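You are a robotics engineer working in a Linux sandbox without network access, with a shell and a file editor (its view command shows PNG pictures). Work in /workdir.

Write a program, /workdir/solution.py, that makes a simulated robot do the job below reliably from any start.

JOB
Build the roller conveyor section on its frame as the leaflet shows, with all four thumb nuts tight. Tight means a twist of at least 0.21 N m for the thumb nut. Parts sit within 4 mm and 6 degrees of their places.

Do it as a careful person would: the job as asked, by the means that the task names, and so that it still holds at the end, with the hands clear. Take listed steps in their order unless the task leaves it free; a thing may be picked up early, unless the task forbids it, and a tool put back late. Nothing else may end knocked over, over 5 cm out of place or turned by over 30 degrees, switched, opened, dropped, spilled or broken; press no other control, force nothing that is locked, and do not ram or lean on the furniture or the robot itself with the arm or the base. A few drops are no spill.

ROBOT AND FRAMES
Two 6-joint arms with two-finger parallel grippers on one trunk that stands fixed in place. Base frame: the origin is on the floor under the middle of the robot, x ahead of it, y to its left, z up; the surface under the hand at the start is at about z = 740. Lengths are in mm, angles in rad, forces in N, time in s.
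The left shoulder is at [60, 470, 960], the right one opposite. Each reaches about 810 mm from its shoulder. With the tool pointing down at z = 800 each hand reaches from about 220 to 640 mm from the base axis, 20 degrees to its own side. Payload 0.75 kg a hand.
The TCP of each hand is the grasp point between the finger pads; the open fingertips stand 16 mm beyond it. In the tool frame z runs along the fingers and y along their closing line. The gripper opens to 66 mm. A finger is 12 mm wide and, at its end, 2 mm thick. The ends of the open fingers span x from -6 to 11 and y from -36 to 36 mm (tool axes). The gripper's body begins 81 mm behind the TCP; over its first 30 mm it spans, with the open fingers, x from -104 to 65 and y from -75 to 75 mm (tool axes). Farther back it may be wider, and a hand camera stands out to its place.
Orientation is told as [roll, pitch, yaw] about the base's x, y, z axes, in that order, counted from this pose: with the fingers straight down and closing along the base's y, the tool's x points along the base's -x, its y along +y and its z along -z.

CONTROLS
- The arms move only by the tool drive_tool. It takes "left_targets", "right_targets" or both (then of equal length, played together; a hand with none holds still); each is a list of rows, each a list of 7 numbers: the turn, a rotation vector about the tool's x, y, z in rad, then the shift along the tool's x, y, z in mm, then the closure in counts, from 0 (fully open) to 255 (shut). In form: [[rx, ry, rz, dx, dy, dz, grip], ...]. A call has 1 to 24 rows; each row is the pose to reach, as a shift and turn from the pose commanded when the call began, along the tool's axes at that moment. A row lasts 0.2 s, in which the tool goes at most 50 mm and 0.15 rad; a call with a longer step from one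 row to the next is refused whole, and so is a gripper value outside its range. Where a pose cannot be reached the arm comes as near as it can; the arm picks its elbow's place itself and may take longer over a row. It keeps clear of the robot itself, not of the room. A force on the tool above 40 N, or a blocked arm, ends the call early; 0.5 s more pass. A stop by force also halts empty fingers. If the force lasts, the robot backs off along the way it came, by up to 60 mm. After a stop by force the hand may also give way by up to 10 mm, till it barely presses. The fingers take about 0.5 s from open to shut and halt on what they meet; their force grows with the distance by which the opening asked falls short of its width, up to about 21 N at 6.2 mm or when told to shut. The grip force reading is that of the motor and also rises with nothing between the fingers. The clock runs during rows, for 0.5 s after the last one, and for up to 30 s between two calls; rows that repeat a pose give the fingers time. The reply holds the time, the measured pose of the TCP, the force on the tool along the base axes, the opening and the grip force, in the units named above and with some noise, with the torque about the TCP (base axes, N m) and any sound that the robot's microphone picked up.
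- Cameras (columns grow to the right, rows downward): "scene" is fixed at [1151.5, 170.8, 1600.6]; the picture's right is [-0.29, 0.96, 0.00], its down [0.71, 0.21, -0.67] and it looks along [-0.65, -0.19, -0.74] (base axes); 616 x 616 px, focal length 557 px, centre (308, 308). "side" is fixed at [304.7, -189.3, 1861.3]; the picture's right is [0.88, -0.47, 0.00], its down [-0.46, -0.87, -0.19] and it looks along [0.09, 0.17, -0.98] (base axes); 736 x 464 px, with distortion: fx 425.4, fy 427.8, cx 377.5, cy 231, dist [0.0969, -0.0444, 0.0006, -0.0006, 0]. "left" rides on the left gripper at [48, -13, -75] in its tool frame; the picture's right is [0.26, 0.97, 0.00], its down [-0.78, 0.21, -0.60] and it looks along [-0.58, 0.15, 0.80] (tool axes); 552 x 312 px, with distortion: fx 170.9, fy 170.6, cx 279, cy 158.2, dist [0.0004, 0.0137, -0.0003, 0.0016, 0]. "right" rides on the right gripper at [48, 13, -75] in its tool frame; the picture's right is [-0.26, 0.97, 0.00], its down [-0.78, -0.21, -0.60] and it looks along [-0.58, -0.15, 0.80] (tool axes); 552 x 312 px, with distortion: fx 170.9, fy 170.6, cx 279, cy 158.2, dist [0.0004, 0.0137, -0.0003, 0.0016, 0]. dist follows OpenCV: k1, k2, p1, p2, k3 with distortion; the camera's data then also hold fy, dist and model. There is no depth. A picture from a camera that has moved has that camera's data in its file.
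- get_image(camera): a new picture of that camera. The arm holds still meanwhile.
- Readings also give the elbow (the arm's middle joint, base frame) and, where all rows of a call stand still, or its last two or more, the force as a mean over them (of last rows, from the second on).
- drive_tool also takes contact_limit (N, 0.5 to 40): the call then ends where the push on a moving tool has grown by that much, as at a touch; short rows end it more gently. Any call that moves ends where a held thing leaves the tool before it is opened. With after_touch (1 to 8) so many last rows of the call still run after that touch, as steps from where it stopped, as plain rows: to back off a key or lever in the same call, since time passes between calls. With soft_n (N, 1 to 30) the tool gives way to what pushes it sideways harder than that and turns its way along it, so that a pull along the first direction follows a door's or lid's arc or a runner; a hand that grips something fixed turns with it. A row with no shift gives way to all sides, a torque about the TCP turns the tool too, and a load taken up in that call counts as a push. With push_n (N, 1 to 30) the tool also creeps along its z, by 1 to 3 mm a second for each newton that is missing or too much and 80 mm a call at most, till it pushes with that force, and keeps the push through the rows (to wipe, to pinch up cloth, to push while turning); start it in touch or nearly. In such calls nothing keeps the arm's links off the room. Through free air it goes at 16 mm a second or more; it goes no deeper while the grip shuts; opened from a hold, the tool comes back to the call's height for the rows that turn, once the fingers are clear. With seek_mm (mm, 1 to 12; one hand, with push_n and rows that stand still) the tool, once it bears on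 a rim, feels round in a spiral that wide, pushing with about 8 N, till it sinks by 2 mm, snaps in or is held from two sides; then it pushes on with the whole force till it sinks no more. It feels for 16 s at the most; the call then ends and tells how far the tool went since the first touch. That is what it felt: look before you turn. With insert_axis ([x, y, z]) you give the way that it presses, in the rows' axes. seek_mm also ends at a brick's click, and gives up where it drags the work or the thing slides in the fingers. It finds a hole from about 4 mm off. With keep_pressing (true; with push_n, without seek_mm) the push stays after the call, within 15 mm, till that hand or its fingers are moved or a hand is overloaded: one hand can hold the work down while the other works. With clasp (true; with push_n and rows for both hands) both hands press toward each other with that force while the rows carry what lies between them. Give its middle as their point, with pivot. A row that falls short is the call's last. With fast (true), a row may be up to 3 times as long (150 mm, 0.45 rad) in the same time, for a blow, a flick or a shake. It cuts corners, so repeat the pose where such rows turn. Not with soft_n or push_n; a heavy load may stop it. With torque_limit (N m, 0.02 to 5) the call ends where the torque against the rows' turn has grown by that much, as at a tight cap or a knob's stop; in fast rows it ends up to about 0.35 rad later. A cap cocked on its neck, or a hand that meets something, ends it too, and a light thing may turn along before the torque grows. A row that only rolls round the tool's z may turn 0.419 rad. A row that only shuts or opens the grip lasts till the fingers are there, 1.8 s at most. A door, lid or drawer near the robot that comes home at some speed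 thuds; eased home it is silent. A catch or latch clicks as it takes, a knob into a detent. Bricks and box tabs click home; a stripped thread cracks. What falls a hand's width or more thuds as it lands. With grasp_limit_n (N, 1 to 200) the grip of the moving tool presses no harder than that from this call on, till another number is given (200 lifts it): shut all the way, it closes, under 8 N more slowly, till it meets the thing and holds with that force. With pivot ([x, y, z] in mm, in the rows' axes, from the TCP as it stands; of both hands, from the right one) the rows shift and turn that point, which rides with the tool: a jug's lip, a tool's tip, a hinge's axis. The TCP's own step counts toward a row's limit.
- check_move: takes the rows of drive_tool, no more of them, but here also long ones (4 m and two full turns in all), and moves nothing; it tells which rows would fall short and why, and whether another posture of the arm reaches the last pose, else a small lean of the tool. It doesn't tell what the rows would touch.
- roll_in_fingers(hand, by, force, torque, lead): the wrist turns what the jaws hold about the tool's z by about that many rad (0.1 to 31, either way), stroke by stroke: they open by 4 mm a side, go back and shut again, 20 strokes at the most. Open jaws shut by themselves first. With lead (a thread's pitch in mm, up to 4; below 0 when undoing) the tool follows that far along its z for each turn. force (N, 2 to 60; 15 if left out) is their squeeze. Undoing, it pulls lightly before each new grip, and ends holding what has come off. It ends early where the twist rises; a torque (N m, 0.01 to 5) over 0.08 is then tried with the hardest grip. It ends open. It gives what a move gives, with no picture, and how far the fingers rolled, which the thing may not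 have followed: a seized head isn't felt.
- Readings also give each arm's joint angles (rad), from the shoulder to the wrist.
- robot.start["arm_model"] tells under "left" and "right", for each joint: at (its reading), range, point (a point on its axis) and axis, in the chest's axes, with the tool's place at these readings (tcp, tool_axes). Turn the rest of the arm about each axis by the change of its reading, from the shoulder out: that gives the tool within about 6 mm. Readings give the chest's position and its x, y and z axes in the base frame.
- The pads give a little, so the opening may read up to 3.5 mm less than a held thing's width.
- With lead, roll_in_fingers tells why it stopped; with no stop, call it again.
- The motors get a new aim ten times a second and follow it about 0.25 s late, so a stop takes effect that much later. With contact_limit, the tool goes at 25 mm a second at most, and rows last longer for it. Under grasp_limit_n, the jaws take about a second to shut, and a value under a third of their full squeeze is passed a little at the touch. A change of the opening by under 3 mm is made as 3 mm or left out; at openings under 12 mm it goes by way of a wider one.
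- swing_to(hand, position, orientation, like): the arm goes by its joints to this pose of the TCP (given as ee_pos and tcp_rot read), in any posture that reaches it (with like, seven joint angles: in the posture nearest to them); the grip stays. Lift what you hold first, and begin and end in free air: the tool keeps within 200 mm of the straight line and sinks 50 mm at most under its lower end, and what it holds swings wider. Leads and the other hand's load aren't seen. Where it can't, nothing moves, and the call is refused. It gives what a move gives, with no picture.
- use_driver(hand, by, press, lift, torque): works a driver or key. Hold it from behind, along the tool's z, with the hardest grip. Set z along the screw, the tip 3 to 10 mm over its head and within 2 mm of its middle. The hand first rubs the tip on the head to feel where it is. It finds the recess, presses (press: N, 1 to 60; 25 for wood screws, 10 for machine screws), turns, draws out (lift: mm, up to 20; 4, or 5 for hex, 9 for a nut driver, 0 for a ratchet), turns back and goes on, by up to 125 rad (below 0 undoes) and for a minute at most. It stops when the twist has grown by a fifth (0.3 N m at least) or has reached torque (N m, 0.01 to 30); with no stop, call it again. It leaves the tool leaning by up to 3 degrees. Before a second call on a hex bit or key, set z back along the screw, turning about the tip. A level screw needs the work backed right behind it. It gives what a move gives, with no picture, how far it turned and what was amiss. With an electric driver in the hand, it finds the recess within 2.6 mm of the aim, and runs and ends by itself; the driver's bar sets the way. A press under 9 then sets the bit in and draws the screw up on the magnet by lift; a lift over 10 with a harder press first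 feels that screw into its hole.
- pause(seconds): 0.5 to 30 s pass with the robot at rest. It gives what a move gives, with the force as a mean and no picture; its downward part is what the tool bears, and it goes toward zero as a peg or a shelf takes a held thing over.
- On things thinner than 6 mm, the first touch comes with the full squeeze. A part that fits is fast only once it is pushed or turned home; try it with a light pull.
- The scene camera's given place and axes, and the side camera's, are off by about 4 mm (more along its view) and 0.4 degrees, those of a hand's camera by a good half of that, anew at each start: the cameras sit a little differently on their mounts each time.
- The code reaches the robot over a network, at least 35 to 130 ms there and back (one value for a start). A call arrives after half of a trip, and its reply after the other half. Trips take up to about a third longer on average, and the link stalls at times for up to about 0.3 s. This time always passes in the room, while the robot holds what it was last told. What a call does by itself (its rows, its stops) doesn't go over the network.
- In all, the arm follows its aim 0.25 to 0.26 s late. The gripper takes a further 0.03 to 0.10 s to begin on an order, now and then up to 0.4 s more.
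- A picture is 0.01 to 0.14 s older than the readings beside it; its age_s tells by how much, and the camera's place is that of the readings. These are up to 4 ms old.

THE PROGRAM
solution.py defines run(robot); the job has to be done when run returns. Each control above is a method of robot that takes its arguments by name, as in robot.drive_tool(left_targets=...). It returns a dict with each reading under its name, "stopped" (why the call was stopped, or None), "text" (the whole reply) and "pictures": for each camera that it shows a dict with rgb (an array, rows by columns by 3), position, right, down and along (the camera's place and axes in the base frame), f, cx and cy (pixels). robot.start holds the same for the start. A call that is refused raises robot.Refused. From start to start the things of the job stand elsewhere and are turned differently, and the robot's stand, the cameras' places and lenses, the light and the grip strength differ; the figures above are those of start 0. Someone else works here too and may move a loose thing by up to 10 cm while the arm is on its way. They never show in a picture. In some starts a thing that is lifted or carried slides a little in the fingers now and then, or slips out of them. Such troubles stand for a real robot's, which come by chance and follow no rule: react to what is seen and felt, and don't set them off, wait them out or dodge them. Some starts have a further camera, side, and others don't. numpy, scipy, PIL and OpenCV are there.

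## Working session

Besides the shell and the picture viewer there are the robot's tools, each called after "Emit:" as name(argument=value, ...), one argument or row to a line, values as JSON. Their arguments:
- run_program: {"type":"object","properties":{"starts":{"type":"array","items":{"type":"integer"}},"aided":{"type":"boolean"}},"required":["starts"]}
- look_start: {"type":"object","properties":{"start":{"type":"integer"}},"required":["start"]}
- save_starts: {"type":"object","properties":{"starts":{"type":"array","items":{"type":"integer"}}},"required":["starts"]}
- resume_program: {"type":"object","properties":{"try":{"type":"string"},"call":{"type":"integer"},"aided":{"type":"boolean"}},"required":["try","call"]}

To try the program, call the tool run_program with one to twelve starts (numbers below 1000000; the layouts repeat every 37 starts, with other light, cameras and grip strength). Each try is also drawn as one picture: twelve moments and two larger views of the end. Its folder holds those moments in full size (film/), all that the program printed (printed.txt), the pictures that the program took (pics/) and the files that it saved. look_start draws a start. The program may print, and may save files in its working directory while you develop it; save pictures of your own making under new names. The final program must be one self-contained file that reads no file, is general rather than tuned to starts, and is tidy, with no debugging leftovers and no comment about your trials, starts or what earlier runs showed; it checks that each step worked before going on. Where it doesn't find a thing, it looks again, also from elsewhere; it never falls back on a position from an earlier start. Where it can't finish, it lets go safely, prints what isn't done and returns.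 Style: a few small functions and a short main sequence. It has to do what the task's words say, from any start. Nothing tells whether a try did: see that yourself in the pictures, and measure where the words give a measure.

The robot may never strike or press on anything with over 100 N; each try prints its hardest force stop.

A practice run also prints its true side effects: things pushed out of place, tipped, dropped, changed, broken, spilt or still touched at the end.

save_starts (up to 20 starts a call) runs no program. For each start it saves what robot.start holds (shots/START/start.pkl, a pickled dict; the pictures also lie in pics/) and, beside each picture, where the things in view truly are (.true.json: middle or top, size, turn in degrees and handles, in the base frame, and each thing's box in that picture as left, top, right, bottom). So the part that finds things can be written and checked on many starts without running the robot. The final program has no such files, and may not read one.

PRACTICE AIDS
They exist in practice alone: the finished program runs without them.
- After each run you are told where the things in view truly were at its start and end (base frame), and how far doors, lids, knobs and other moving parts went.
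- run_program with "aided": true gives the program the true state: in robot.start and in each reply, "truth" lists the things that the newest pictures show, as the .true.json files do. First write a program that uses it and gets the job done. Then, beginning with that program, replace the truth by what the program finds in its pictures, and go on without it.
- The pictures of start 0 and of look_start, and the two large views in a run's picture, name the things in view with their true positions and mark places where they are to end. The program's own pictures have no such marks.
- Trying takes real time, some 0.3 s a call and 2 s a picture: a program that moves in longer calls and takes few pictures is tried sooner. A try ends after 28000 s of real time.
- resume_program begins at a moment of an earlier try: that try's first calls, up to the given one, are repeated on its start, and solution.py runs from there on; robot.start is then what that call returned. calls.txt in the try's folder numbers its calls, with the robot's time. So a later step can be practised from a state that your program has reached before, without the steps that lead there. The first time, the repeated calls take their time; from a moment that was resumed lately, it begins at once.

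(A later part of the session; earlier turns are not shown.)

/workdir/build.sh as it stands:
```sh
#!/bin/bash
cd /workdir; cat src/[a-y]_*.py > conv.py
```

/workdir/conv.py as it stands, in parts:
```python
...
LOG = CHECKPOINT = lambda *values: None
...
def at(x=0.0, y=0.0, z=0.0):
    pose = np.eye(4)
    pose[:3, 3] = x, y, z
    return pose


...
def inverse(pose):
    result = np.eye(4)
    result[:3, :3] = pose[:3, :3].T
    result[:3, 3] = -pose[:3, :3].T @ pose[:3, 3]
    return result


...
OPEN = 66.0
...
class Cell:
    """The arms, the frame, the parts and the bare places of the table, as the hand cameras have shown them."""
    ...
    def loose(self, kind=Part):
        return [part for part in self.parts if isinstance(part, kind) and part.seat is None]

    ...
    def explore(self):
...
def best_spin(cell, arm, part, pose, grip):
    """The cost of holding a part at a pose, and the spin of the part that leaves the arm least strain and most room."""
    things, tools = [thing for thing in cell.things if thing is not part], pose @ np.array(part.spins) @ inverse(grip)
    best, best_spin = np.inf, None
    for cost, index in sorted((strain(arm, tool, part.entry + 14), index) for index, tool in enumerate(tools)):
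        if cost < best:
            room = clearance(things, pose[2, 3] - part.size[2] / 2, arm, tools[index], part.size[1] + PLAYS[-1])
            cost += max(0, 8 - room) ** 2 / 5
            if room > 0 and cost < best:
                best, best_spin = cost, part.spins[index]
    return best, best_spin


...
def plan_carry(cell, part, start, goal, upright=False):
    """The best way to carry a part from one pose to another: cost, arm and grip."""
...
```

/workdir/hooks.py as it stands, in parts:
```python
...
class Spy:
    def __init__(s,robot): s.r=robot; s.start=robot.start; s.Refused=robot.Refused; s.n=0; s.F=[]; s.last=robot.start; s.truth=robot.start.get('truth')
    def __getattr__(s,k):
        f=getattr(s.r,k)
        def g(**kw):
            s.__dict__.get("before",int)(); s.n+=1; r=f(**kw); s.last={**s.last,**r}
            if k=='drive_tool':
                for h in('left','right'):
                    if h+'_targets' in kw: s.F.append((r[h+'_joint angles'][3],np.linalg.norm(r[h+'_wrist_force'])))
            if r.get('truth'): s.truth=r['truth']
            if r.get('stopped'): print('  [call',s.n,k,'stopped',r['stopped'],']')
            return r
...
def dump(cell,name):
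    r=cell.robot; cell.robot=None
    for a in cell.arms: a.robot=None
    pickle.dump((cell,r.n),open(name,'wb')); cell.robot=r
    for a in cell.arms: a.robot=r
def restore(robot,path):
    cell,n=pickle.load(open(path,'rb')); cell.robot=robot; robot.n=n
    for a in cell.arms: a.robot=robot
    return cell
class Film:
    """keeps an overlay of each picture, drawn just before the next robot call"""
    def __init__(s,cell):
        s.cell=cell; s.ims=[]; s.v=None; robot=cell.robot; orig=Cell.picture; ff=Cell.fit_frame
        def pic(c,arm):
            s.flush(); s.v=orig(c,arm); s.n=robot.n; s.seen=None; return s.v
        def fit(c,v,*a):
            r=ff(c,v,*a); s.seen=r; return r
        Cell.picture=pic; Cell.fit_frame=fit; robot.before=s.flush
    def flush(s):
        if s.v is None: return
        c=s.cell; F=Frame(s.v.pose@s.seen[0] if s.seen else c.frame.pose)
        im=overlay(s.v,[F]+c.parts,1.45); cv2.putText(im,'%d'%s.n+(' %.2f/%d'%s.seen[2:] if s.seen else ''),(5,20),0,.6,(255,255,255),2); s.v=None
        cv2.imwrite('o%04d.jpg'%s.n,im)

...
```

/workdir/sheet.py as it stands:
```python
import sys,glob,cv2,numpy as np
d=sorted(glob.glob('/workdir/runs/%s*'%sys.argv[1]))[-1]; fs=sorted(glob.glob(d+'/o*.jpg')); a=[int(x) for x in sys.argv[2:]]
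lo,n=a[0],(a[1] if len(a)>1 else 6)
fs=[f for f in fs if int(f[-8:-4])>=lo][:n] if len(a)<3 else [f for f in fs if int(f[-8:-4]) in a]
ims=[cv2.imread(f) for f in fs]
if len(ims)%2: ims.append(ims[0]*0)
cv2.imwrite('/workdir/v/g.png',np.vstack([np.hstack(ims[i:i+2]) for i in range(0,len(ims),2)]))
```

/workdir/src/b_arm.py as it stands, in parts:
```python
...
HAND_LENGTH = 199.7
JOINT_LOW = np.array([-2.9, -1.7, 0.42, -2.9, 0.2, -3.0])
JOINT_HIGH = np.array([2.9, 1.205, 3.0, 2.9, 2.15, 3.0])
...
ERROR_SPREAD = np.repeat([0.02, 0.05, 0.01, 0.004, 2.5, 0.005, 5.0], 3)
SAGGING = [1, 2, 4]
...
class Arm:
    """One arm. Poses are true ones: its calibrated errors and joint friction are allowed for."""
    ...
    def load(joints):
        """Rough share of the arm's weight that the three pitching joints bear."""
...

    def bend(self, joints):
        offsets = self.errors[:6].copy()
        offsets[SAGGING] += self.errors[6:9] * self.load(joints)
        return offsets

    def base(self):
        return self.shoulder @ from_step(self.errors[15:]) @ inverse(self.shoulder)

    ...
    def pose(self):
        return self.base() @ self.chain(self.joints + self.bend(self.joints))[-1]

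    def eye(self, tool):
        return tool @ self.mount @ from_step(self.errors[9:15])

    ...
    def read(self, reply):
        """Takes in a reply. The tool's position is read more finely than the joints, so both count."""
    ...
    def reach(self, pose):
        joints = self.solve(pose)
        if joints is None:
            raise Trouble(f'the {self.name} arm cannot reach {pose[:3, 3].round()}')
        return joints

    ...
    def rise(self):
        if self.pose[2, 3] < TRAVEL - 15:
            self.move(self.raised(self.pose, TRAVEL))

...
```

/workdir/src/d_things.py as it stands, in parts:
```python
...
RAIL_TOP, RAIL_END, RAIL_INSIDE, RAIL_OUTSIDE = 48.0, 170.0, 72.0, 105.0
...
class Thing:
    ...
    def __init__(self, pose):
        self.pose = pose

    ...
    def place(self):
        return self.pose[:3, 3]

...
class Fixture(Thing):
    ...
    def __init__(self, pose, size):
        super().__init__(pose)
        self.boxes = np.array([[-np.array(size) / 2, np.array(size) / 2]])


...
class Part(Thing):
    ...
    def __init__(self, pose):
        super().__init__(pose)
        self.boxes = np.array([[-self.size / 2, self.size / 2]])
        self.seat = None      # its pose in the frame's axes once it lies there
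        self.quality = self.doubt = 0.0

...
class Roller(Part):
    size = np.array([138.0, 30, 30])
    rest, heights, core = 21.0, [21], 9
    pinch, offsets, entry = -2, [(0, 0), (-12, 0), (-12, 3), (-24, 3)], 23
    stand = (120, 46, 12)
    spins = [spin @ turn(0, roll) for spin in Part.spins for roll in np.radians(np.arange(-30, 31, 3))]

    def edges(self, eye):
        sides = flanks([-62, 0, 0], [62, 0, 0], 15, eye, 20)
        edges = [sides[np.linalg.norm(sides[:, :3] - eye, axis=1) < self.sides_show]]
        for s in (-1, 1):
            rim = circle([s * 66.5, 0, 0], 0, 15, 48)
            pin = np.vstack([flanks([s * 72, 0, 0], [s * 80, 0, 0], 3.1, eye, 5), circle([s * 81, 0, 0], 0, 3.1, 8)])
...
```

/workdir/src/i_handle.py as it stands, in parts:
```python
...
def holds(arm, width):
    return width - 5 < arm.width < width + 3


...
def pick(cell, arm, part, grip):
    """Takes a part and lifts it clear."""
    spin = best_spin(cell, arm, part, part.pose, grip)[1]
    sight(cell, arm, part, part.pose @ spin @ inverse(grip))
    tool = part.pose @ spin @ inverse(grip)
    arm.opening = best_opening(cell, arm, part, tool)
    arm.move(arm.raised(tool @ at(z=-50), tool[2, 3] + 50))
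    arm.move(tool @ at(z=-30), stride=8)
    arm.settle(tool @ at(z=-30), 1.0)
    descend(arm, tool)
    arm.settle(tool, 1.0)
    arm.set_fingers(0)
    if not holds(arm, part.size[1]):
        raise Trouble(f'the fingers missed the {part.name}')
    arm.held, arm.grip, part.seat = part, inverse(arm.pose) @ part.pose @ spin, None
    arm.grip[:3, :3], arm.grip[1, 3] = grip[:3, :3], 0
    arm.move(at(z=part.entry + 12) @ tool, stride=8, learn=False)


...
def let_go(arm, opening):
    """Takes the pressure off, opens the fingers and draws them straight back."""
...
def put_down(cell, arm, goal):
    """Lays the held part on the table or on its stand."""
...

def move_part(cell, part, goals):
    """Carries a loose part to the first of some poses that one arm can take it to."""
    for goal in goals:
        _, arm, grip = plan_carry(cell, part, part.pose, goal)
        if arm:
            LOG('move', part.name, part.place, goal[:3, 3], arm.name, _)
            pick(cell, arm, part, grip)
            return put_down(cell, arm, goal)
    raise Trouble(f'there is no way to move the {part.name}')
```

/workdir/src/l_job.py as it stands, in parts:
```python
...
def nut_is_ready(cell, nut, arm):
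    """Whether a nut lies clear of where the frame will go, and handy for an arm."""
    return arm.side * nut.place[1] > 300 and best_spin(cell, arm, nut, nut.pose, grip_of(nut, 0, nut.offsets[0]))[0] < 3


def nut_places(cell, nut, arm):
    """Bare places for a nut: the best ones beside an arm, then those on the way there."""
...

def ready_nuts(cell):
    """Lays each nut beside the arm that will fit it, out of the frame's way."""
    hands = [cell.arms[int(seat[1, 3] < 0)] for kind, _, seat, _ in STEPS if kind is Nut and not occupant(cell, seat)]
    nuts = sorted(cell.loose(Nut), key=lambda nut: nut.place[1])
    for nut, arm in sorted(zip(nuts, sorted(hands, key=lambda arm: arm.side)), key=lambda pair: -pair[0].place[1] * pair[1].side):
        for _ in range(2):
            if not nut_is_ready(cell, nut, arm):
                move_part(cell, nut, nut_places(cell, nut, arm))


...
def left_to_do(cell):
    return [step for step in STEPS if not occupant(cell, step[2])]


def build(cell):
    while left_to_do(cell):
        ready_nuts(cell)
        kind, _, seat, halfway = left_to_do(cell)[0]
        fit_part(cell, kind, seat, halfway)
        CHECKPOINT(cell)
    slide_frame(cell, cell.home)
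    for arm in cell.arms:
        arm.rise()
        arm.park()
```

```bash
cd /workdir; cat > ed.py <<'EOF'
def sub(p,*pairs):
    p='/workdir/src/'+p; s=open(p).read()
    for a,b in pairs:
        assert s.count(a)==1,(p,a,s.count(a)); s=s.replace(a,b)
    open(p,'w').write(s)
def func(p,name,new):
    """replace a whole def (top-level or method)"""
    import re
    p='/workdir/src/'+p; L=open(p).read().split('\n')
    i=[k for k,l in enumerate(L) if re.match(r'\s*def %s\('%name,l)]; assert len(i)==1,(name,i); i=i[0]
    ind=len(L[i])-len(L[i].lstrip()); j=i+1
    while j<len(L) and (not L[j].strip() or len(L[j])-len(L[j].lstrip())>ind): j+=1
    while not L[j-1].strip(): j-=1
    if not new:
        while j<len(L)-1 and not L[j].strip(): j+=1
    L[i:j]=new.strip('\n').split('\n') if new else []
    open(p,'w').write('\n'.join(L))
EOF
python3 - <<'EOF'
from ed import *
sub('d_things.py',("(120, 46, 12)","(120, 46, 3)"))
func('b_arm.py','bend','''
    def bend(self, joints):
        return self.errors[:6] + (self.errors[6:9] * self.load(joints.T).T) @ np.eye(6)[SAGGING]
''')
func('b_arm.py','solve','''
    def solve_all(self, poses):
        """The joint readings that put the tool at each of some poses, and which of these are in reach."""
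        local = inverse(self.base() @ self.shoulder) @ poses
        x, y, z = (local[:, :3, 3] - HAND_LENGTH * local[:, :3, 2]).T
        upper, lower, crook = np.hypot(59.55, 300), 300, np.arctan2(59.55, 300)
        cosine = np.clip((x * x + y * y + z * z - upper ** 2 - lower ** 2) / (2 * upper * lower), -1, 1)
        swing, fold = np.arctan2(y, x), np.arccos(cosine)
        lift = np.arctan2(np.hypot(x, y), z) - np.arctan2(lower * np.sin(fold), upper + lower * cosine)
        wrist = Rotation.from_euler('zy', -np.c_[swing, lift + fold]).as_matrix() @ local[:, :3, :3]
        joints = self.signs * np.c_[swing, lift - crook, fold + crook, np.arctan2(wrist[:, 1, 2], wrist[:, 0, 2]),
                                    np.arccos(np.clip(wrist[:, 2, 2], -1, 1)), np.arctan2(wrist[:, 2, 1], -wrist[:, 2, 0])]
        joints -= self.bend(joints - self.errors[:6])
        return joints, ((joints > JOINT_LOW) & (joints < JOINT_HIGH)).all(1)

    def solve(self, pose):
        """Joint readings that put the tool at a pose; None if it is out of reach."""
        joints, in_reach = self.solve_all(pose[None])
        return joints[0] if in_reach[0] else None
''')
func('h_plan.py','strain','''
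def strain(arm, tools, lift):
    """How awkward poses are for an arm that also has to rise above them; infinite if not safely in reach."""
    low = tools.copy()
    low[:, :2, 3] += (tools - arm.shoulder)[:, :2, 3] / 150
    joints, in_reach = arm.solve_all(np.vstack([at(z=-4) @ low, at(z=lift) @ low]))
    low, high = np.split(joints, 2)
    cost = 23 * (1 + tools[:, 2, 2]) + (low[:, 5] / 2.2) ** 4 + (0.75 / np.minimum(low, high)[:, 2]) ** 3 + (0.4 / low[:, 4]) ** 2
    return np.where(np.all(np.split(in_reach, 2), 0), cost, np.inf)
''')
sub('h_plan.py',("sorted((strain(arm, tool, part.entry + 14), index) for index, tool in enumerate(tools))","sorted(zip(strain(arm, tools, part.entry + 14), itertools.count()))"))
EOF
./build.sh; python3 - <<'EOF'
from dev import load
from conv import *
class R: start=load(0)
for n in('left','right'):
    a=Arm(R,n); a.errors=np.random.randn(21)*ERROR_SPREAD; print(abs(a.solve(a.pose)-a.joints).max())
EOF
export OMP_NUM_THREADS=1; timeout 570 python3 dry.py
```

```text
7.443075352142614e-05
0.0002085177310755526
0 [500  50] (tL 1) (tL 1) (tR 1) (tR 2) [385,84] sL:1.2 sL:1.0 sL:0.8 sL:1.1 bL:2.4 bL:0.9 eR:0.7 GR:17.6 [385,-90] GR:6.2 tR:2.2 tR:2.1 tL:2.1 [385,0] tL:2.4 [500,50] 9s
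1 [600  50] (tL 1) (tR 2) (tR 14) [430,84] sL:1.8 sL:0.8 sL:0.8 (bL 3) sL:9.8 bL:4.8 bL:0.9 eR:1.7 [430,0] GR:7.3 [430,-90] GR:8.9 tR:2.1 tR:2.3 tL:2.3 [430,42] tL:2.5 [600,50] 15s
2 [550 -50] (tL 1) (tR 1) (tR 1) (tL 2) [385,-18] sL:6.2 sL:1.0 sL:0.8 sL:7.3 bL:2.2 bR:0.8 bL:3.0 eR:0.7 GR:6.5 [385,-90] GR:6.2 tR:2.1 tR:2.2 tL:2.1 [385,0] tL:2.4 [550,-50] 12s
3 [500  50] (tL 1) (tR 1) (tL 1) (tR 1) [385,84] sL:1.2 sL:1.0 sL:0.8 sL:1.1 bL:2.4 bL:0.9 eR:0.7 GR:9.8 [385,-72] GR:9.6 tR:2.1 tR:2.2 tL:2.1 [385,0] tL:2.4 [500,50] 8s
4 [600 -50] (tR 1) (tL 1) (tR 1) (tL 1) [430,-18] sL:9.5 sL:1.4 sL:1.0 (bL 7) sL:15.6 bL:4.8 bR:1.2 bL:4.7 eR:1.2 GR:6.8 [430,-90] GR:19.9 tR:2.1 tR:2.3 tL:2.2 [430,6] tL:3.4 [600,-50] 17s
5 [500  50] (tL 1) (tL 14) (tR 1) (tR 3) [385,84] sL:1.2 sL:1.0 sL:0.8 sL:1.1 bL:2.4 bL:0.9 eR:0.7 [385,42] GR:7.9 [385,0] GR:11.2 tR:2.1 tR:2.4 tL:2.1 tL:2.4 [500,50] 9s
6 [500   0] (tR 1) (tR 1) (tL 1) (tL 2) [385,36] sL:2.0 sL:0.9 sL:0.7 sL:1.3 bL:7.9 bL:1.1 eR:0.6 GR:7.2 [385,-48] GR:7.8 tR:2.1 tR:2.2 tL:2.1 tL:3.6 [500,0] 11s
7 [550   0] (tL 1) (tR 1) (tL 1) (tR 1) [385,36] sL:2.1 sL:0.8 sL:0.7 sL:4.8 bL:7.7 bL:1.5 eR:0.7 GR:7.4 [385,-90] GR:6.7 tR:2.1 tR:2.2 tL:2.1 [385,0] tL:2.4 [550,0] 13s
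8 [550 -50] (tL 1) (tR 1) (tL 1) (tR 1) [385,-18] sL:6.2 sL:1.0 sL:0.8 sL:7.3 bL:2.2 bR:0.8 bL:3.0 eR:0.7 GR:6.5 [385,-90] GR:6.2 tR:2.1 tR:2.2 tL:2.1 [385,0] tL:2.4 [550,-50] 13s
9 [500   0] (tR 1) (tL 1) (tR 1) (tL 1) [385,36] sL:2.0 sL:0.9 sL:0.7 sL:1.3 bL:7.9 bL:1.1 eR:0.6 GR:7.2 [385,-48] GR:7.8 tR:2.1 tR:2.2 tL:2.1 tL:3.6 [500,0] 11s
10 [450 100] (tL 1) (tL 5) (tR 1) (tR 2) sL:1.7 sL:1.0 sL:0.8 sL:1.4 bL:4.5 bL:1.3 eR:1.5 GR:11.4 [385,-72] GR:7.0 tR:2.5 tR:2.2 tL:2.1 [385,0] tL:2.4 [450,100] 9s
11 [500  50] (tL 1) (tL 1) (tR 1) (tR 8) [385,84] sL:1.2 sL:1.0 sL:0.8 sL:1.1 bL:2.4 bL:0.9 eR:0.7 GR:9.7 [385,-30] GR:9.0 tR:2.1 tR:2.2 tL:2.1 tL:2.8 [500,50] 8s
12 [500  50] (tL 1) (tL 1) (tR 1) [385,84] sL:1.2 sL:1.0 sL:0.8 sL:1.1 bL:2.4 bL:0.9 eR:0.7 GR:9.7 [385,0] GR:15.4 tR:2.1 tR:2.4 tL:2.1 tL:2.4 [500,50] 8s
13 [520  20] (tL 2) (tR 1) TROUBLE there is no way to move the thumb nut 2s
14 [550   0] (tL 1) (tL 1) (tR 1) (tR 2) [385,36] sL:2.1 sL:0.8 sL:0.7 sL:4.8 bL:7.7 bL:1.5 eR:0.7 GR:9.3 [385,-90] GR:6.3 tR:2.1 tR:2.2 tL:2.1 [385,0] tL:2.4 [550,0] 13s
15 [550 100] (tL 1) (tL 1) (tR 1) (tR 2) [385,72] sL:1.3 sL:1.0 sL:0.8 sL:2.6 bL:3.1 bL:1.1 eR:1.1 GR:10.6 [385,42] GR:13.7 tR:2.1 tR:3.2 tL:2.1 tL:2.2 [550,100] 8s
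16 [600 100] (tL 1) (tL 1) (tR 1) (tR 3) [430,90] sL:1.7 sL:0.9 sL:0.8 sL:10.1 bL:4.1 bL:2.6 eR:2.6 GR:10.5 [430,-90] GR:8.7 tR:2.1 tR:2.2 tL:2.2 [430,42] tL:2.5 [600,100] 10s
17 [550   0] (tR 1) (tL 1) (tL 1) (tR 1) [385,36] sL:2.1 sL:0.8 sL:0.7 sL:4.8 bL:7.7 bL:1.5 eR:0.7 GR:8.4 [385,-48] GR:7.8 tR:2.1 tR:2.2 tL:2.1 tL:3.6 [550,0] 12s
18 [550   0] (tL 1) (tR 1) (tL 1) (tR 1) [385,36] sL:2.1 sL:0.8 sL:0.7 sL:4.8 bL:7.7 bL:1.5 eR:0.7 GR:10.9 [385,-90] GR:6.2 tR:2.1 tR:2.1 tL:2.1 [385,0] tL:2.4 [550,0] 12s
19 [550   0] (tR 1) (tL 1) (tL 1) (tR 2) [385,36] sL:2.1 sL:0.8 sL:0.7 sL:4.8 bL:7.7 bL:1.5 eR:0.7 GR:7.2 [385,-90] GR:6.5 tR:2.2 tR:2.2 tL:2.1 [385,0] tL:2.4 [550,0] 12s
20 [550   0] (tR 1) (tR 1) (tL 1) (tL 2) [385,36] sL:2.1 sL:0.8 sL:0.7 sL:4.8 bL:7.7 bL:1.5 eR:0.7 GR:7.3 [385,-90] GR:6.2 tR:2.1 tR:2.1 tL:2.1 [385,0] tL:2.4 [550,0] 13s
21 [600 -50] (tR 1) (tL 1) (tR 1) (tL 2) [430,-18] sL:9.5 sL:1.4 sL:1.0 (bL 7) sL:15.6 bL:4.8 bR:1.2 bL:4.7 eR:1.2 GR:6.8 [430,-90] GR:10.3 tR:2.1 tR:2.3 tL:2.2 [430,6] tL:3.4 [600,-50] 17s
22 [500  50] (tR 1) (tL 1) (tL 1) (tR 1) [385,84] sL:1.2 sL:1.0 sL:0.8 sL:1.1 bL:2.4 bL:0.9 eR:0.7 [385,0] GR:6.6 [385,-90] GR:6.2 tR:2.3 tR:2.2 tL:2.1 [385,0] tL:2.4 [500,50] 10s
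23 [600 -50] (tR 1) (tL 1) (tR 1) (tL 2) [430,-18] sL:9.5 sL:1.4 sL:1.0 (bL 7) sL:15.6 bL:4.8 bR:1.2 bL:4.7 eR:1.2 GR:6.5 GR:13.1 tR:2.1 tR:2.9 tL:2.1 [430,6] tL:3.4 [600,-50] 17s
24 [500  50] (tL 1) (tR 1) (tL 1) (tR 1) [385,84] sL:1.2 sL:1.0 sL:0.8 sL:1.1 bL:2.4 bL:0.9 eR:0.7 [385,42] GR:7.4 [385,-90] GR:6.2 tR:2.2 tR:2.1 tL:2.1 [385,0] tL:2.4 [500,50] 8s
25 [550 100] (tL 1) (tL 1) (tR 1) (tR 2) [385,72] sL:1.3 sL:1.0 sL:0.8 sL:2.6 bL:3.1 bL:1.1 eR:1.1 GR:10.2 [385,-90] GR:6.2 tR:2.1 tR:2.1 tL:2.1 [385,0] tL:2.4 [550,100] 7s
26 [500   0] (tL 1) (tR 1) (tL 1) (tR 1) [385,36] sL:2.0 sL:0.9 sL:0.7 sL:1.3 bL:7.9 bL:1.1 eR:0.6 GR:7.2 [385,-90] GR:6.2 tR:2.2 tR:2.2 tL:2.1 [385,0] tL:2.4 [500,0] 11s
27 [600  50] (tL 1) (tR 1) (tR 1) (tL 3) [430,84] sL:1.8 sL:0.8 sL:0.8 (bL 3) sL:9.8 bL:4.8 bL:0.9 eR:1.7 [430,-24] GR:8.2 [430,-90] GR:8.6 tR:2.2 tR:2.3 tL:2.2 [430,42] tL:2.5 [600,50] 15s
28 [550  50] (tR 1) (tL 1) (tR 1) [385,84] sL:1.2 sL:0.9 sL:0.8 sL:3.2 bL:2.3 bL:1.1 eR:0.9 [385,18] GR:6.8 [385,-90] GR:6.2 tR:2.1 tR:2.1 tL:2.2 [385,0] tL:2.4 [550,50] 8s
29 [450 100] (tL 2) (tL 2) (tR 4) (tR 11) sL:1.7 sL:1.0 sL:0.8 sL:1.4 bL:4.5 bL:1.3 eR:1.5 GR:17.6 [385,6] GR:11.3 tR:2.1 tR:2.4 tL:2.1 tL:2.3 [450,100] 7s
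30 [550 -50] (tR 1) (tR 1) (tL 1) (tL 3) [385,-18] sL:6.2 sL:1.0 sL:0.8 sL:7.3 bL:2.2 bR:0.8 bL:3.0 eR:0.7 GR:6.6 [385,-90] GR:6.2 tR:2.1 tR:2.1 tL:2.1 [385,0] tL:2.4 [550,-50] 12s
31 [500 100] (tL 1) (tR 1) TROUBLE there is no way to move the thumb nut 0s
32 [550   0] (tL 1) (tR 1) (tL 1) [385,36] sL:2.1 sL:0.8 sL:0.7 sL:4.8 bL:7.7 bL:1.5 eR:0.7 GR:7.2 [385,-90] GR:6.2 tR:2.2 tR:2.2 tL:2.1 [385,0] tL:2.4 [550,0] 12s
33 [550   0] (tL 1) (tR 1) (tR 1) (tL 1) [385,36] sL:2.1 sL:0.8 sL:0.7 sL:4.8 bL:7.7 bL:1.5 eR:0.7 GR:7.2 [385,-90] GR:6.2 tR:2.1 tR:2.1 tL:2.1 [385,0] tL:2.4 [550,0] 12s
34 [500   0] (tR 1) TROUBLE there is no way to move the thumb nut 0s
35 [550  50] (tR 1) (tL 1) (tL 1) (tR 1) [385,84] sL:1.2 sL:0.9 sL:0.8 sL:3.2 bL:2.3 bL:1.1 eR:0.9 GR:10.4 [385,-90] GR:6.2 tR:2.2 tR:2.2 tL:2.1 [385,0] tL:2.4 [550,50] 8s
36 [550 -50] (tR 1) (tR 1) (tL 1) (tL 1) [385,-18] sL:6.2 sL:1.0 sL:0.8 sL:7.3 bL:2.2 bR:0.8 bL:3.0 eR:0.7 GR:6.5 [385,-90] GR:6.1 tR:2.1 tR:2.2 tL:2.1 [385,0] tL:2.4 [550,-50] 12s
```

```bash
cd /workdir; python3 - <<'EOF'
from ed import *
func('i_handle.py','move_part','''
def move_part(cell, part, goals, dearest=np.inf):
    """Carries a loose part to the first of some poses that one arm can take it to. Tells whether it did."""
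    for goal in goals:
        cost, arm, grip = plan_carry(cell, part, part.pose, goal)
        if cost < dearest:
            LOG('move', part.name, part.place, goal[:3, 3], arm.name, cost)
            pick(cell, arm, part, grip)
            put_down(cell, arm, goal)
            return True
    return False
''')
sub('i_handle.py',("    arm.held, arm.grip, part.seat = part,","    part.origin = part.pose if part.seat is None else part.origin\n    arm.held, arm.grip, part.seat = part,"))
sub('d_things.py',("        self.seat = None      #","        self.origin = pose    # where it last lay ready\n        self.seat = None      #"))
func('l_job.py','ready_nuts','''
def ready_nuts(cell, due):
    """Lays each nut beside the arm that will fit it. Till they are due, those behind the frame may stay."""
    hands = [cell.arms[int(seat[1, 3] < 0)] for kind, _, seat, _ in left_to_do(cell) if kind is Nut]
    nuts = sorted(cell.loose(Nut), key=lambda nut: nut.place[1])
    for nut, arm in sorted(zip(nuts, sorted(hands, key=lambda arm: arm.side)), key=lambda pair: -pair[0].place[1] * pair[1].side):
        for _ in range(2):
            if (due or nut.place[0] < cell.home[0, 3] + RAIL_OUTSIDE + 20) and not nut_is_ready(cell, nut, arm):
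                move_part(cell, nut, nut_places(cell, nut, arm))
''')
sub('l_job.py',('''        ready_nuts(cell)
        kind, _, seat, halfway = left_to_do(cell)[0]
''','''        kind, _, seat, halfway = left_to_do(cell)[0]
        ready_nuts(cell, kind is Nut)
'''))
EOF
cat > src/m_main.py <<'EOF'


def free_hands(cell):
    """Puts back what a hand still holds, and lifts both hands clear."""
    for arm in cell.arms:
        if arm.held and holds(arm, arm.held.size[1]):
            put_down(cell, arm, arm.held.origin)
        elif arm.opening == 0:
            let_go(arm, min(arm.width + 12, OPEN))
    for arm in cell.arms:
        arm.rise()


def run(robot):
    cell = Cell(robot)
    cell.explore()
    CHECKPOINT(cell)
    finish(cell)


def finish(cell):
    try:
        build(cell)
    except Trouble as trouble:
        print('Not done:', trouble)
EOF
./build.sh
cat > exp1.py <<'EOF'
from hooks import *
RESUME=None
def run(robot):
    robot=Spy(robot); log=open('log.txt','w')
    def fmt(v):
        if isinstance(v,(float,np.floating)): return '%.2f'%v
        if isinstance(v,(tuple,list)): return '('+' '.join(map(fmt,v))+')'
        if isinstance(v,np.ndarray) and v.shape==(6,): return str((v*[57.3,57.3,57.3,1,1,1]).round(1))
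        return str(v)
    conv.LOG=lambda *a: print(robot.n,*map(fmt,a),file=log,flush=True); robot.log=conv.LOG
    conv.CHECKPOINT=lambda cell: dump(cell,'s%d.pkl'%robot.n)
    film=Film(robot); t=time.process_time()
    try:
        if RESUME: finish(restore(robot,'/workdir/runs/'+RESUME))
        else: conv.run(robot)
    finally: film.flush(); print('calls',robot.n,'cpu %.0f'%(time.process_time()-t))
EOF
python3 - <<'EOF'
s=open('/workdir/hooks.py').read()
s=s.replace("def __init__(s,cell):\n        s.cell=cell; s.ims=[]; s.v=None; robot=cell.robot;","def __init__(s,robot):\n        s.ims=[]; s.v=None;").replace("s.flush(); s.v=orig(c,arm);","s.flush(); s.cell=c; s.v=orig(c,arm);")
s=s.replace("if r.get('stopped'): print('  [call',s.n,k,'stopped',r['stopped'],']')","if r.get('stopped'): s.log('STOP',k,r['stopped'][:90])\n            for l in r['text'].split('\\n'):\n                if 'sound' in l.lower() or 'hear' in l.lower(): s.log('SOUND',l[:150])")
s=s.replace("s.truth=robot.start.get('truth')","s.truth=robot.start.get('truth'); s.log=print",1)
open('/workdir/hooks.py','w').write(s)
EOF
```

```text
(no output)
```

Emit:
run_program(
  starts=[4],
)

```text
start 4: the program ran to its end; ended at 838 s after 487 calls; force stops 0; side effects: lane stop is still touched; picture: runs/033_start4/film.png
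truly, at the start (base frame, mm): steel roller middle [443.0, 245.0, 761.0], turned 0.0 degrees; steel roller middle [551.0, 245.0, 761.0], turned 180.0 degrees; steel roller middle [599.0, 245.0, 761.0], turned 0.0 degrees; brake roller middle [495.0, 245.0, 761.0], turned 0.0 degrees; steel roller middle [703.0, 245.0, 761.0], turned 0.0 degrees; brake roller middle [651.0, 245.0, 761.0], turned 0.0 degrees; end stop middle [620.0, -415.0, 789.0], turned -90.0 degrees; guide bar middle [590.0, -257.0, 748.0], turned 1.0 degrees; guide bar middle [639.0, -369.0, 748.0], turned -3.0 degrees; thumb nut middle [429.0, -57.0, 748.0], turned 66.0 degrees; thumb nut middle [412.0, 32.0, 748.0], turned 92.0 degrees; thumb nut middle [394.0, 102.0, 748.0], turned 81.0 degrees; thumb nut middle [407.0, -186.0, 748.0], turned -11.0 degrees; conveyor frame middle [600.0, -50.0, 777.0], turned -90.0 degrees
truly, at the end (base frame, mm): steel roller middle [430.0, 15.0, 780.0], turned -90.0 degrees; steel roller middle [432.0, 65.0, 780.0], turned -90.0 degrees; steel roller middle [430.0, -86.0, 780.0], turned -90.0 degrees; brake roller middle [431.0, -36.0, 780.0], turned 90.0 degrees; steel roller middle [432.0, 114.0, 780.0], turned -90.0 degrees; brake roller middle [432.0, -135.0, 780.0], turned -90.0 degrees; end stop middle [320.0, -81.0, 933.0], turned -82.0 degrees; guide bar middle [590.0, -257.0, 748.0], turned 1.0 degrees; guide bar middle [639.0, -369.0, 748.0], turned -3.0 degrees; thumb nut middle [439.0, -430.0, 748.0], turned 21.0 degrees; thumb nut middle [439.0, 477.0, 748.0], turned 152.0 degrees; thumb nut middle [429.0, 389.0, 748.0], turned 112.0 degrees; thumb nut middle [411.0, -341.0, 748.0], turned -40.0 degrees; conveyor frame middle [431.0,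 -20.0, 777.0], turned -90.0 degrees
Not done: the end stop does not go into its place
calls 487 cpu 42
```

```bash
cd /workdir; d=$(ls -d runs/* | tail -1); wc $d/log.txt; grep -v -e stroke -e lower $d/log.txt | cut -c1-170
```

```text
 112 1287 6553 runs/033_start4/log.txt
60 move thumb nut [ 405.74 -185.38  748.52] [ 410.  -340.   748.5] right 0.91
63 sight thumb nut 0.93 [ 0.  -0.  -0.   0.8  1.1 -0. ]
74 held (0.59 37) (0.62 39) [-0.2  1.1 -0.   0.8 -0.2 -0.7] [ 0.3  0.5  0.   1.1 -0.3 -1.2]
79 move thumb nut [393.12 103.31 748.5 ] [430.  390.  748.5] left 0.83
84 sight thumb nut 0.89 [ 0.   0.   0.   0.3 -0.2 -0.1]
93 held (0.57 36) (0.60 37) [ 0.3  0.1  0.   1.5  0.2 -0.9] [-0.2  2.1 -0.  -0.4 -0.1  0.6]
99 move thumb nut [427.74 -55.51 748.51] [ 440.  -430.   748.5] right 1.08
104 sight thumb nut 0.94 [-0.   0.   0.   1.   0.1 -0. ]
114 held (0.55 34) (0.58 36) [ 0.1 -1.4 -0.   0.9 -0.4 -0.6] [ 0.1  5.5 -0.  -0.3  0.3  0.4]
119 move thumb nut [411.56  34.01 748.5 ] [440.  480.  748.5] left 1.13
124 sight thumb nut 0.88 [ 0.   0.   0.   0.7 -1.  -0.1]
134 held (0.60 37) (0.53 33) [-0.   2.1  0.   0.2  0.2 -1.5] [ 0.1  4.5 -0.  -1.8 -0.3  1.7]
164 slide [430. -18.] [ 0.   0.   0.1 -1.6  0.3  0. ] (32.90 32.90)
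165 slide [430. -18.] [ 0.   0.   0.  -0.5  0.4  0. ] (32.90 32.90)
177 FIT steel roller [  0. -65.] left 9.6 14.00 [-7.9   0.   11.87]
180 sight steel roller 0.65 [-0.  -0.  -0.5  1.3  2.  -0.2]
189 held (1.00 35) (0.39 17) [-0.   0.3  0.4  0.4  0.3 -0.1] [ 0.1  9.7  0.1  9.2 -0.   7.2]
191 held (1.00 35) (0.36 17) [-0.  -0.1 -0.   0.   0.  -0. ] [ 0.1 10.5  0.3  9.7 -0.1  8.2]
193 line (0.34 31.17) 0.73
202 seated steel roller 0.84 [-0.   0.1  0.2 -0.7 -0.7 -0.1] [431.04 -18.43]
202 FIT steel roller [ 0. 35.] left 1.5 0.00 [3.5 0.  6. ]
205 sight steel roller 0.68 [ 0.   0.  -1.4  0.2  4.8  0.1]
217 held (0.90 26) (0.65 20) [-0.   0.4  1.3 -1.1  0.1 -0.1] [ 0.2 10.7 -0.5 11.8  0.3  4.3]
219 held (0.87 26) (0.87 26) [-0.   0.1  0.1  0.4  0.  -0.2] [ 0.   0.8  0.   2.6  0.  -0.7]
222 line (0.57 30.70) 0.92
231 seated steel roller 0.78 [-0.  -0.1 -0.5 -0.3  0.1 -0.2] [430.7  -17.75]
231 FIT steel roller [ 0. 85.] left 1.1 0.00 [3.5 0.  6. ]
234 sight steel roller 0.73 [ 0.  -0.  -0.1  1.3  2.3 -0.1]
244 held (0.93 27) (0.90 26) [ 0.   0.1  0.3 -0.6 -0.1  0.7] [ 0.   1.8  0.1  6.1  0.1 -1.7]
246 held (1.00 30) (0.90 26) [ 0.  -0.3  0.  -0.8  0.   0.2] [ 0.   2.2  0.1  6.5  0.1 -1.6]
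248 line (0.65 30.58) 1.09
257 seated steel roller 0.71 [-0.   0.1  1.1  0.8  1.8  0.6] [430.91 -17.35]
257 move brake roller [650.99 245.51 760.86] [445.28 245.61 760.82] left 7.42
260 sight brake roller 0.83 [-0.  -0.  -0.4  0.   0.  -0.1]
271 held (0.94 45) (0.94 45) [0.  0.3 0.1 0.  0.1 0.2] [ 0.  0.  0.  0.  0. -0.]
276 FIT steel roller [  0. 135.] left 16.5 14.00 [-7.9   0.   11.87]
280 sight steel roller 0.72 [-0.  -0.  -0.5  0.7  3.2 -0.1]
294 held (1.00 36) (0.42 21) [-0.   0.4  0.4 -0.3  0.1 -0.2] [ 0.   9.7 -0.2  9.9  0.2  6.8]
296 held (1.00 36) (0.42 19) [-0.  -0.1  0.   0.1  0.  -0.1] [ 0.1 10.5  0.1  8.2 -0.1  8.5]
301 line (0.60 31.24) 1.54
310 seated steel roller 0.53 [ 0.   0.4  0.5  1.1 -0.1  0.6] [430.7  -17.53]
310 FIT brake roller [  0. -15.] left 5.0 14.00 [3.02 0.   6.06]
313 sight brake roller 0.69 [-0.   0.   0.1  0.2  0.7 -0.2]
328 held (1.00 39) (1.00 40) [-0.   0.   0.1 -0.5  0.1  0.2] [ 0.   0.3  0.1  1.3  0.  -0.2]
330 held (1.00 39) (1.00 41) [0.  0.2 0.  0.3 0.  0.1] [ 0.   0.3  0.1  1.5  0.  -0.2]
334 line (0.34 29.72) 0.74
343 seated brake roller 0.74 [-0.   0.1 -0.2 -1.1 -0.6 -1. ] [430.47 -17.95]
343 FIT brake roller [   0. -115.] right 1.2 0.00 [3.5 0.  6. ]
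347 sight brake roller 0.77 [ 0.   0.  -0.2 -1.2 -0.1 -0.4]
357 held (0.95 37) (0.97 38) [ 0.  -1.2 -0.  -0.1 -0.1  0. ] [-0.   0.2 -0.   0.5 -0.  -0.1]
359 held (0.97 37) (1.00 38) [-0.  -0.1  0.  -0.2  0.   0.2] [ 0.   0.  -0.   0.1  0.   0. ]
364 line (0.31 30.70) 1.35
373 seated brake roller 0.95 [-0.   0.3 -0.5  0.7 -0.2  0.4] [429.25 -19.31]
373 FIT brake roller [  0. -15.] left 5.0 14.00 [3.02 0.   6.06]
377 sight brake roller 0.80 [ 0.  -0.  -0.   0.1  1.4 -0. ]
394 held (1.00 40) (1.00 39) [-0.   0.3 -0.  -0.   0.1  0.1] [-0.   0.3  0.1  1.5  0.  -0.2]
396 held (1.00 40) (1.00 39) [-0.  0.  0.  0.  0.  0.] [-0.   0.2  0.   1.2  0.  -0.2]
399 line (0.44 31.53) 0.73
408 seated brake roller 0.75 [ 0.  -0.1  0.   0.2 -0.5  0.1] [429.61 -19.15]
408 FIT end stop [   0. -152.] right 1.2 7.00 [ 7.16  0.   37.78]
412 sight end stop 0.81 [ 0.  -0.  -0.6  0.2 -0.3  0. ]
422 held (0.69 9) (0.87 13) [ 0.6  3.1 -0.9 -9.  -0.6 -3.9] [ 0.4  4.1 -0.9 -9.1 -0.5 -3.7]
424 held (0.93 14) (0.87 13) [-0.   0.3 -0.2  0.   0.   0.3] [  0.2   2.3  -0.5 -13.2  -0.5  -2.7]
425 line (0.61 49.28) 1.56
428 STOP drive_tool stopped in row 2 (right hand): it sank and bears again, or is held from two sides; the com
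428 seek (1.24 25.57)
434 held (0.86 12) (0.86 12) [ 0.  -3.9 -0.6  0.   0.  -1.1] [ 0.3  0.9 -0.1  0.6 -0.4 -2.9]
436 held (0.94 15) (0.79 11) [ 0.1 -1.6  0.3  0.  -0.1 -0.6] [ 0.1  3.  -0.5  0.  -0.2 -1.6]
439 line (0.45 50.39) 1.46
442 STOP drive_tool stopped in row 2 (right hand): it sank and bears again, or is held from two sides; the com
442 seek (1.82 24.57)
448 held (0.93 13) (0.94 15) [ 0.1 -3.5 -0.5 -0.  -0.  -1.4] [  0.    4.5  -1.1 -14.7  -0.9  -4.1]
450 held (1.00 16) (1.00 16) [ 0.1 -1.9  0.3  0.  -0.1 -0.6] [ -0.2   3.6  -0.8 -14.1  -0.4  -0.8]
459 line (0.39 49.13) 1.36
463 STOP drive_tool stopped in row 2 (right hand): it sank and bears again, or is held from two sides; the com
463 seek (4.43 17.85)
470 held (0.93 14) (0.72 13) [-0.1 -4.5 -0.9  0.   0.2 -1.5] [  0.3   0.9  -0.3 -11.5  -0.9  -5.6]
472 held (0.94 15) (0.81 13) [ 0.  -1.   0.1 -0.  -0.  -0.1] [ -0.4  10.1  -0.7 -13.   -0.7  -2.6]
479 line (0.61 49.57) 1.25
483 STOP drive_tool stopped in row 2 (right hand): it sank and bears again, or is held from two sides; the com
483 seek (3.82 15.23)
```

```bash
cd /workdir; python3 sheet.py 033 412 422 424 432; grep -A3 '^425' runs/033_start4/log.txt
```

```text
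425 line (0.61 49.28) 1.56
426 lower 33.00 (0.12 33.17)
427 lower 23.50 (2.81 30.78)
428 STOP drive_tool stopped in row 2 (right hand): it sank and bears again, or is held from two sides; the com
```

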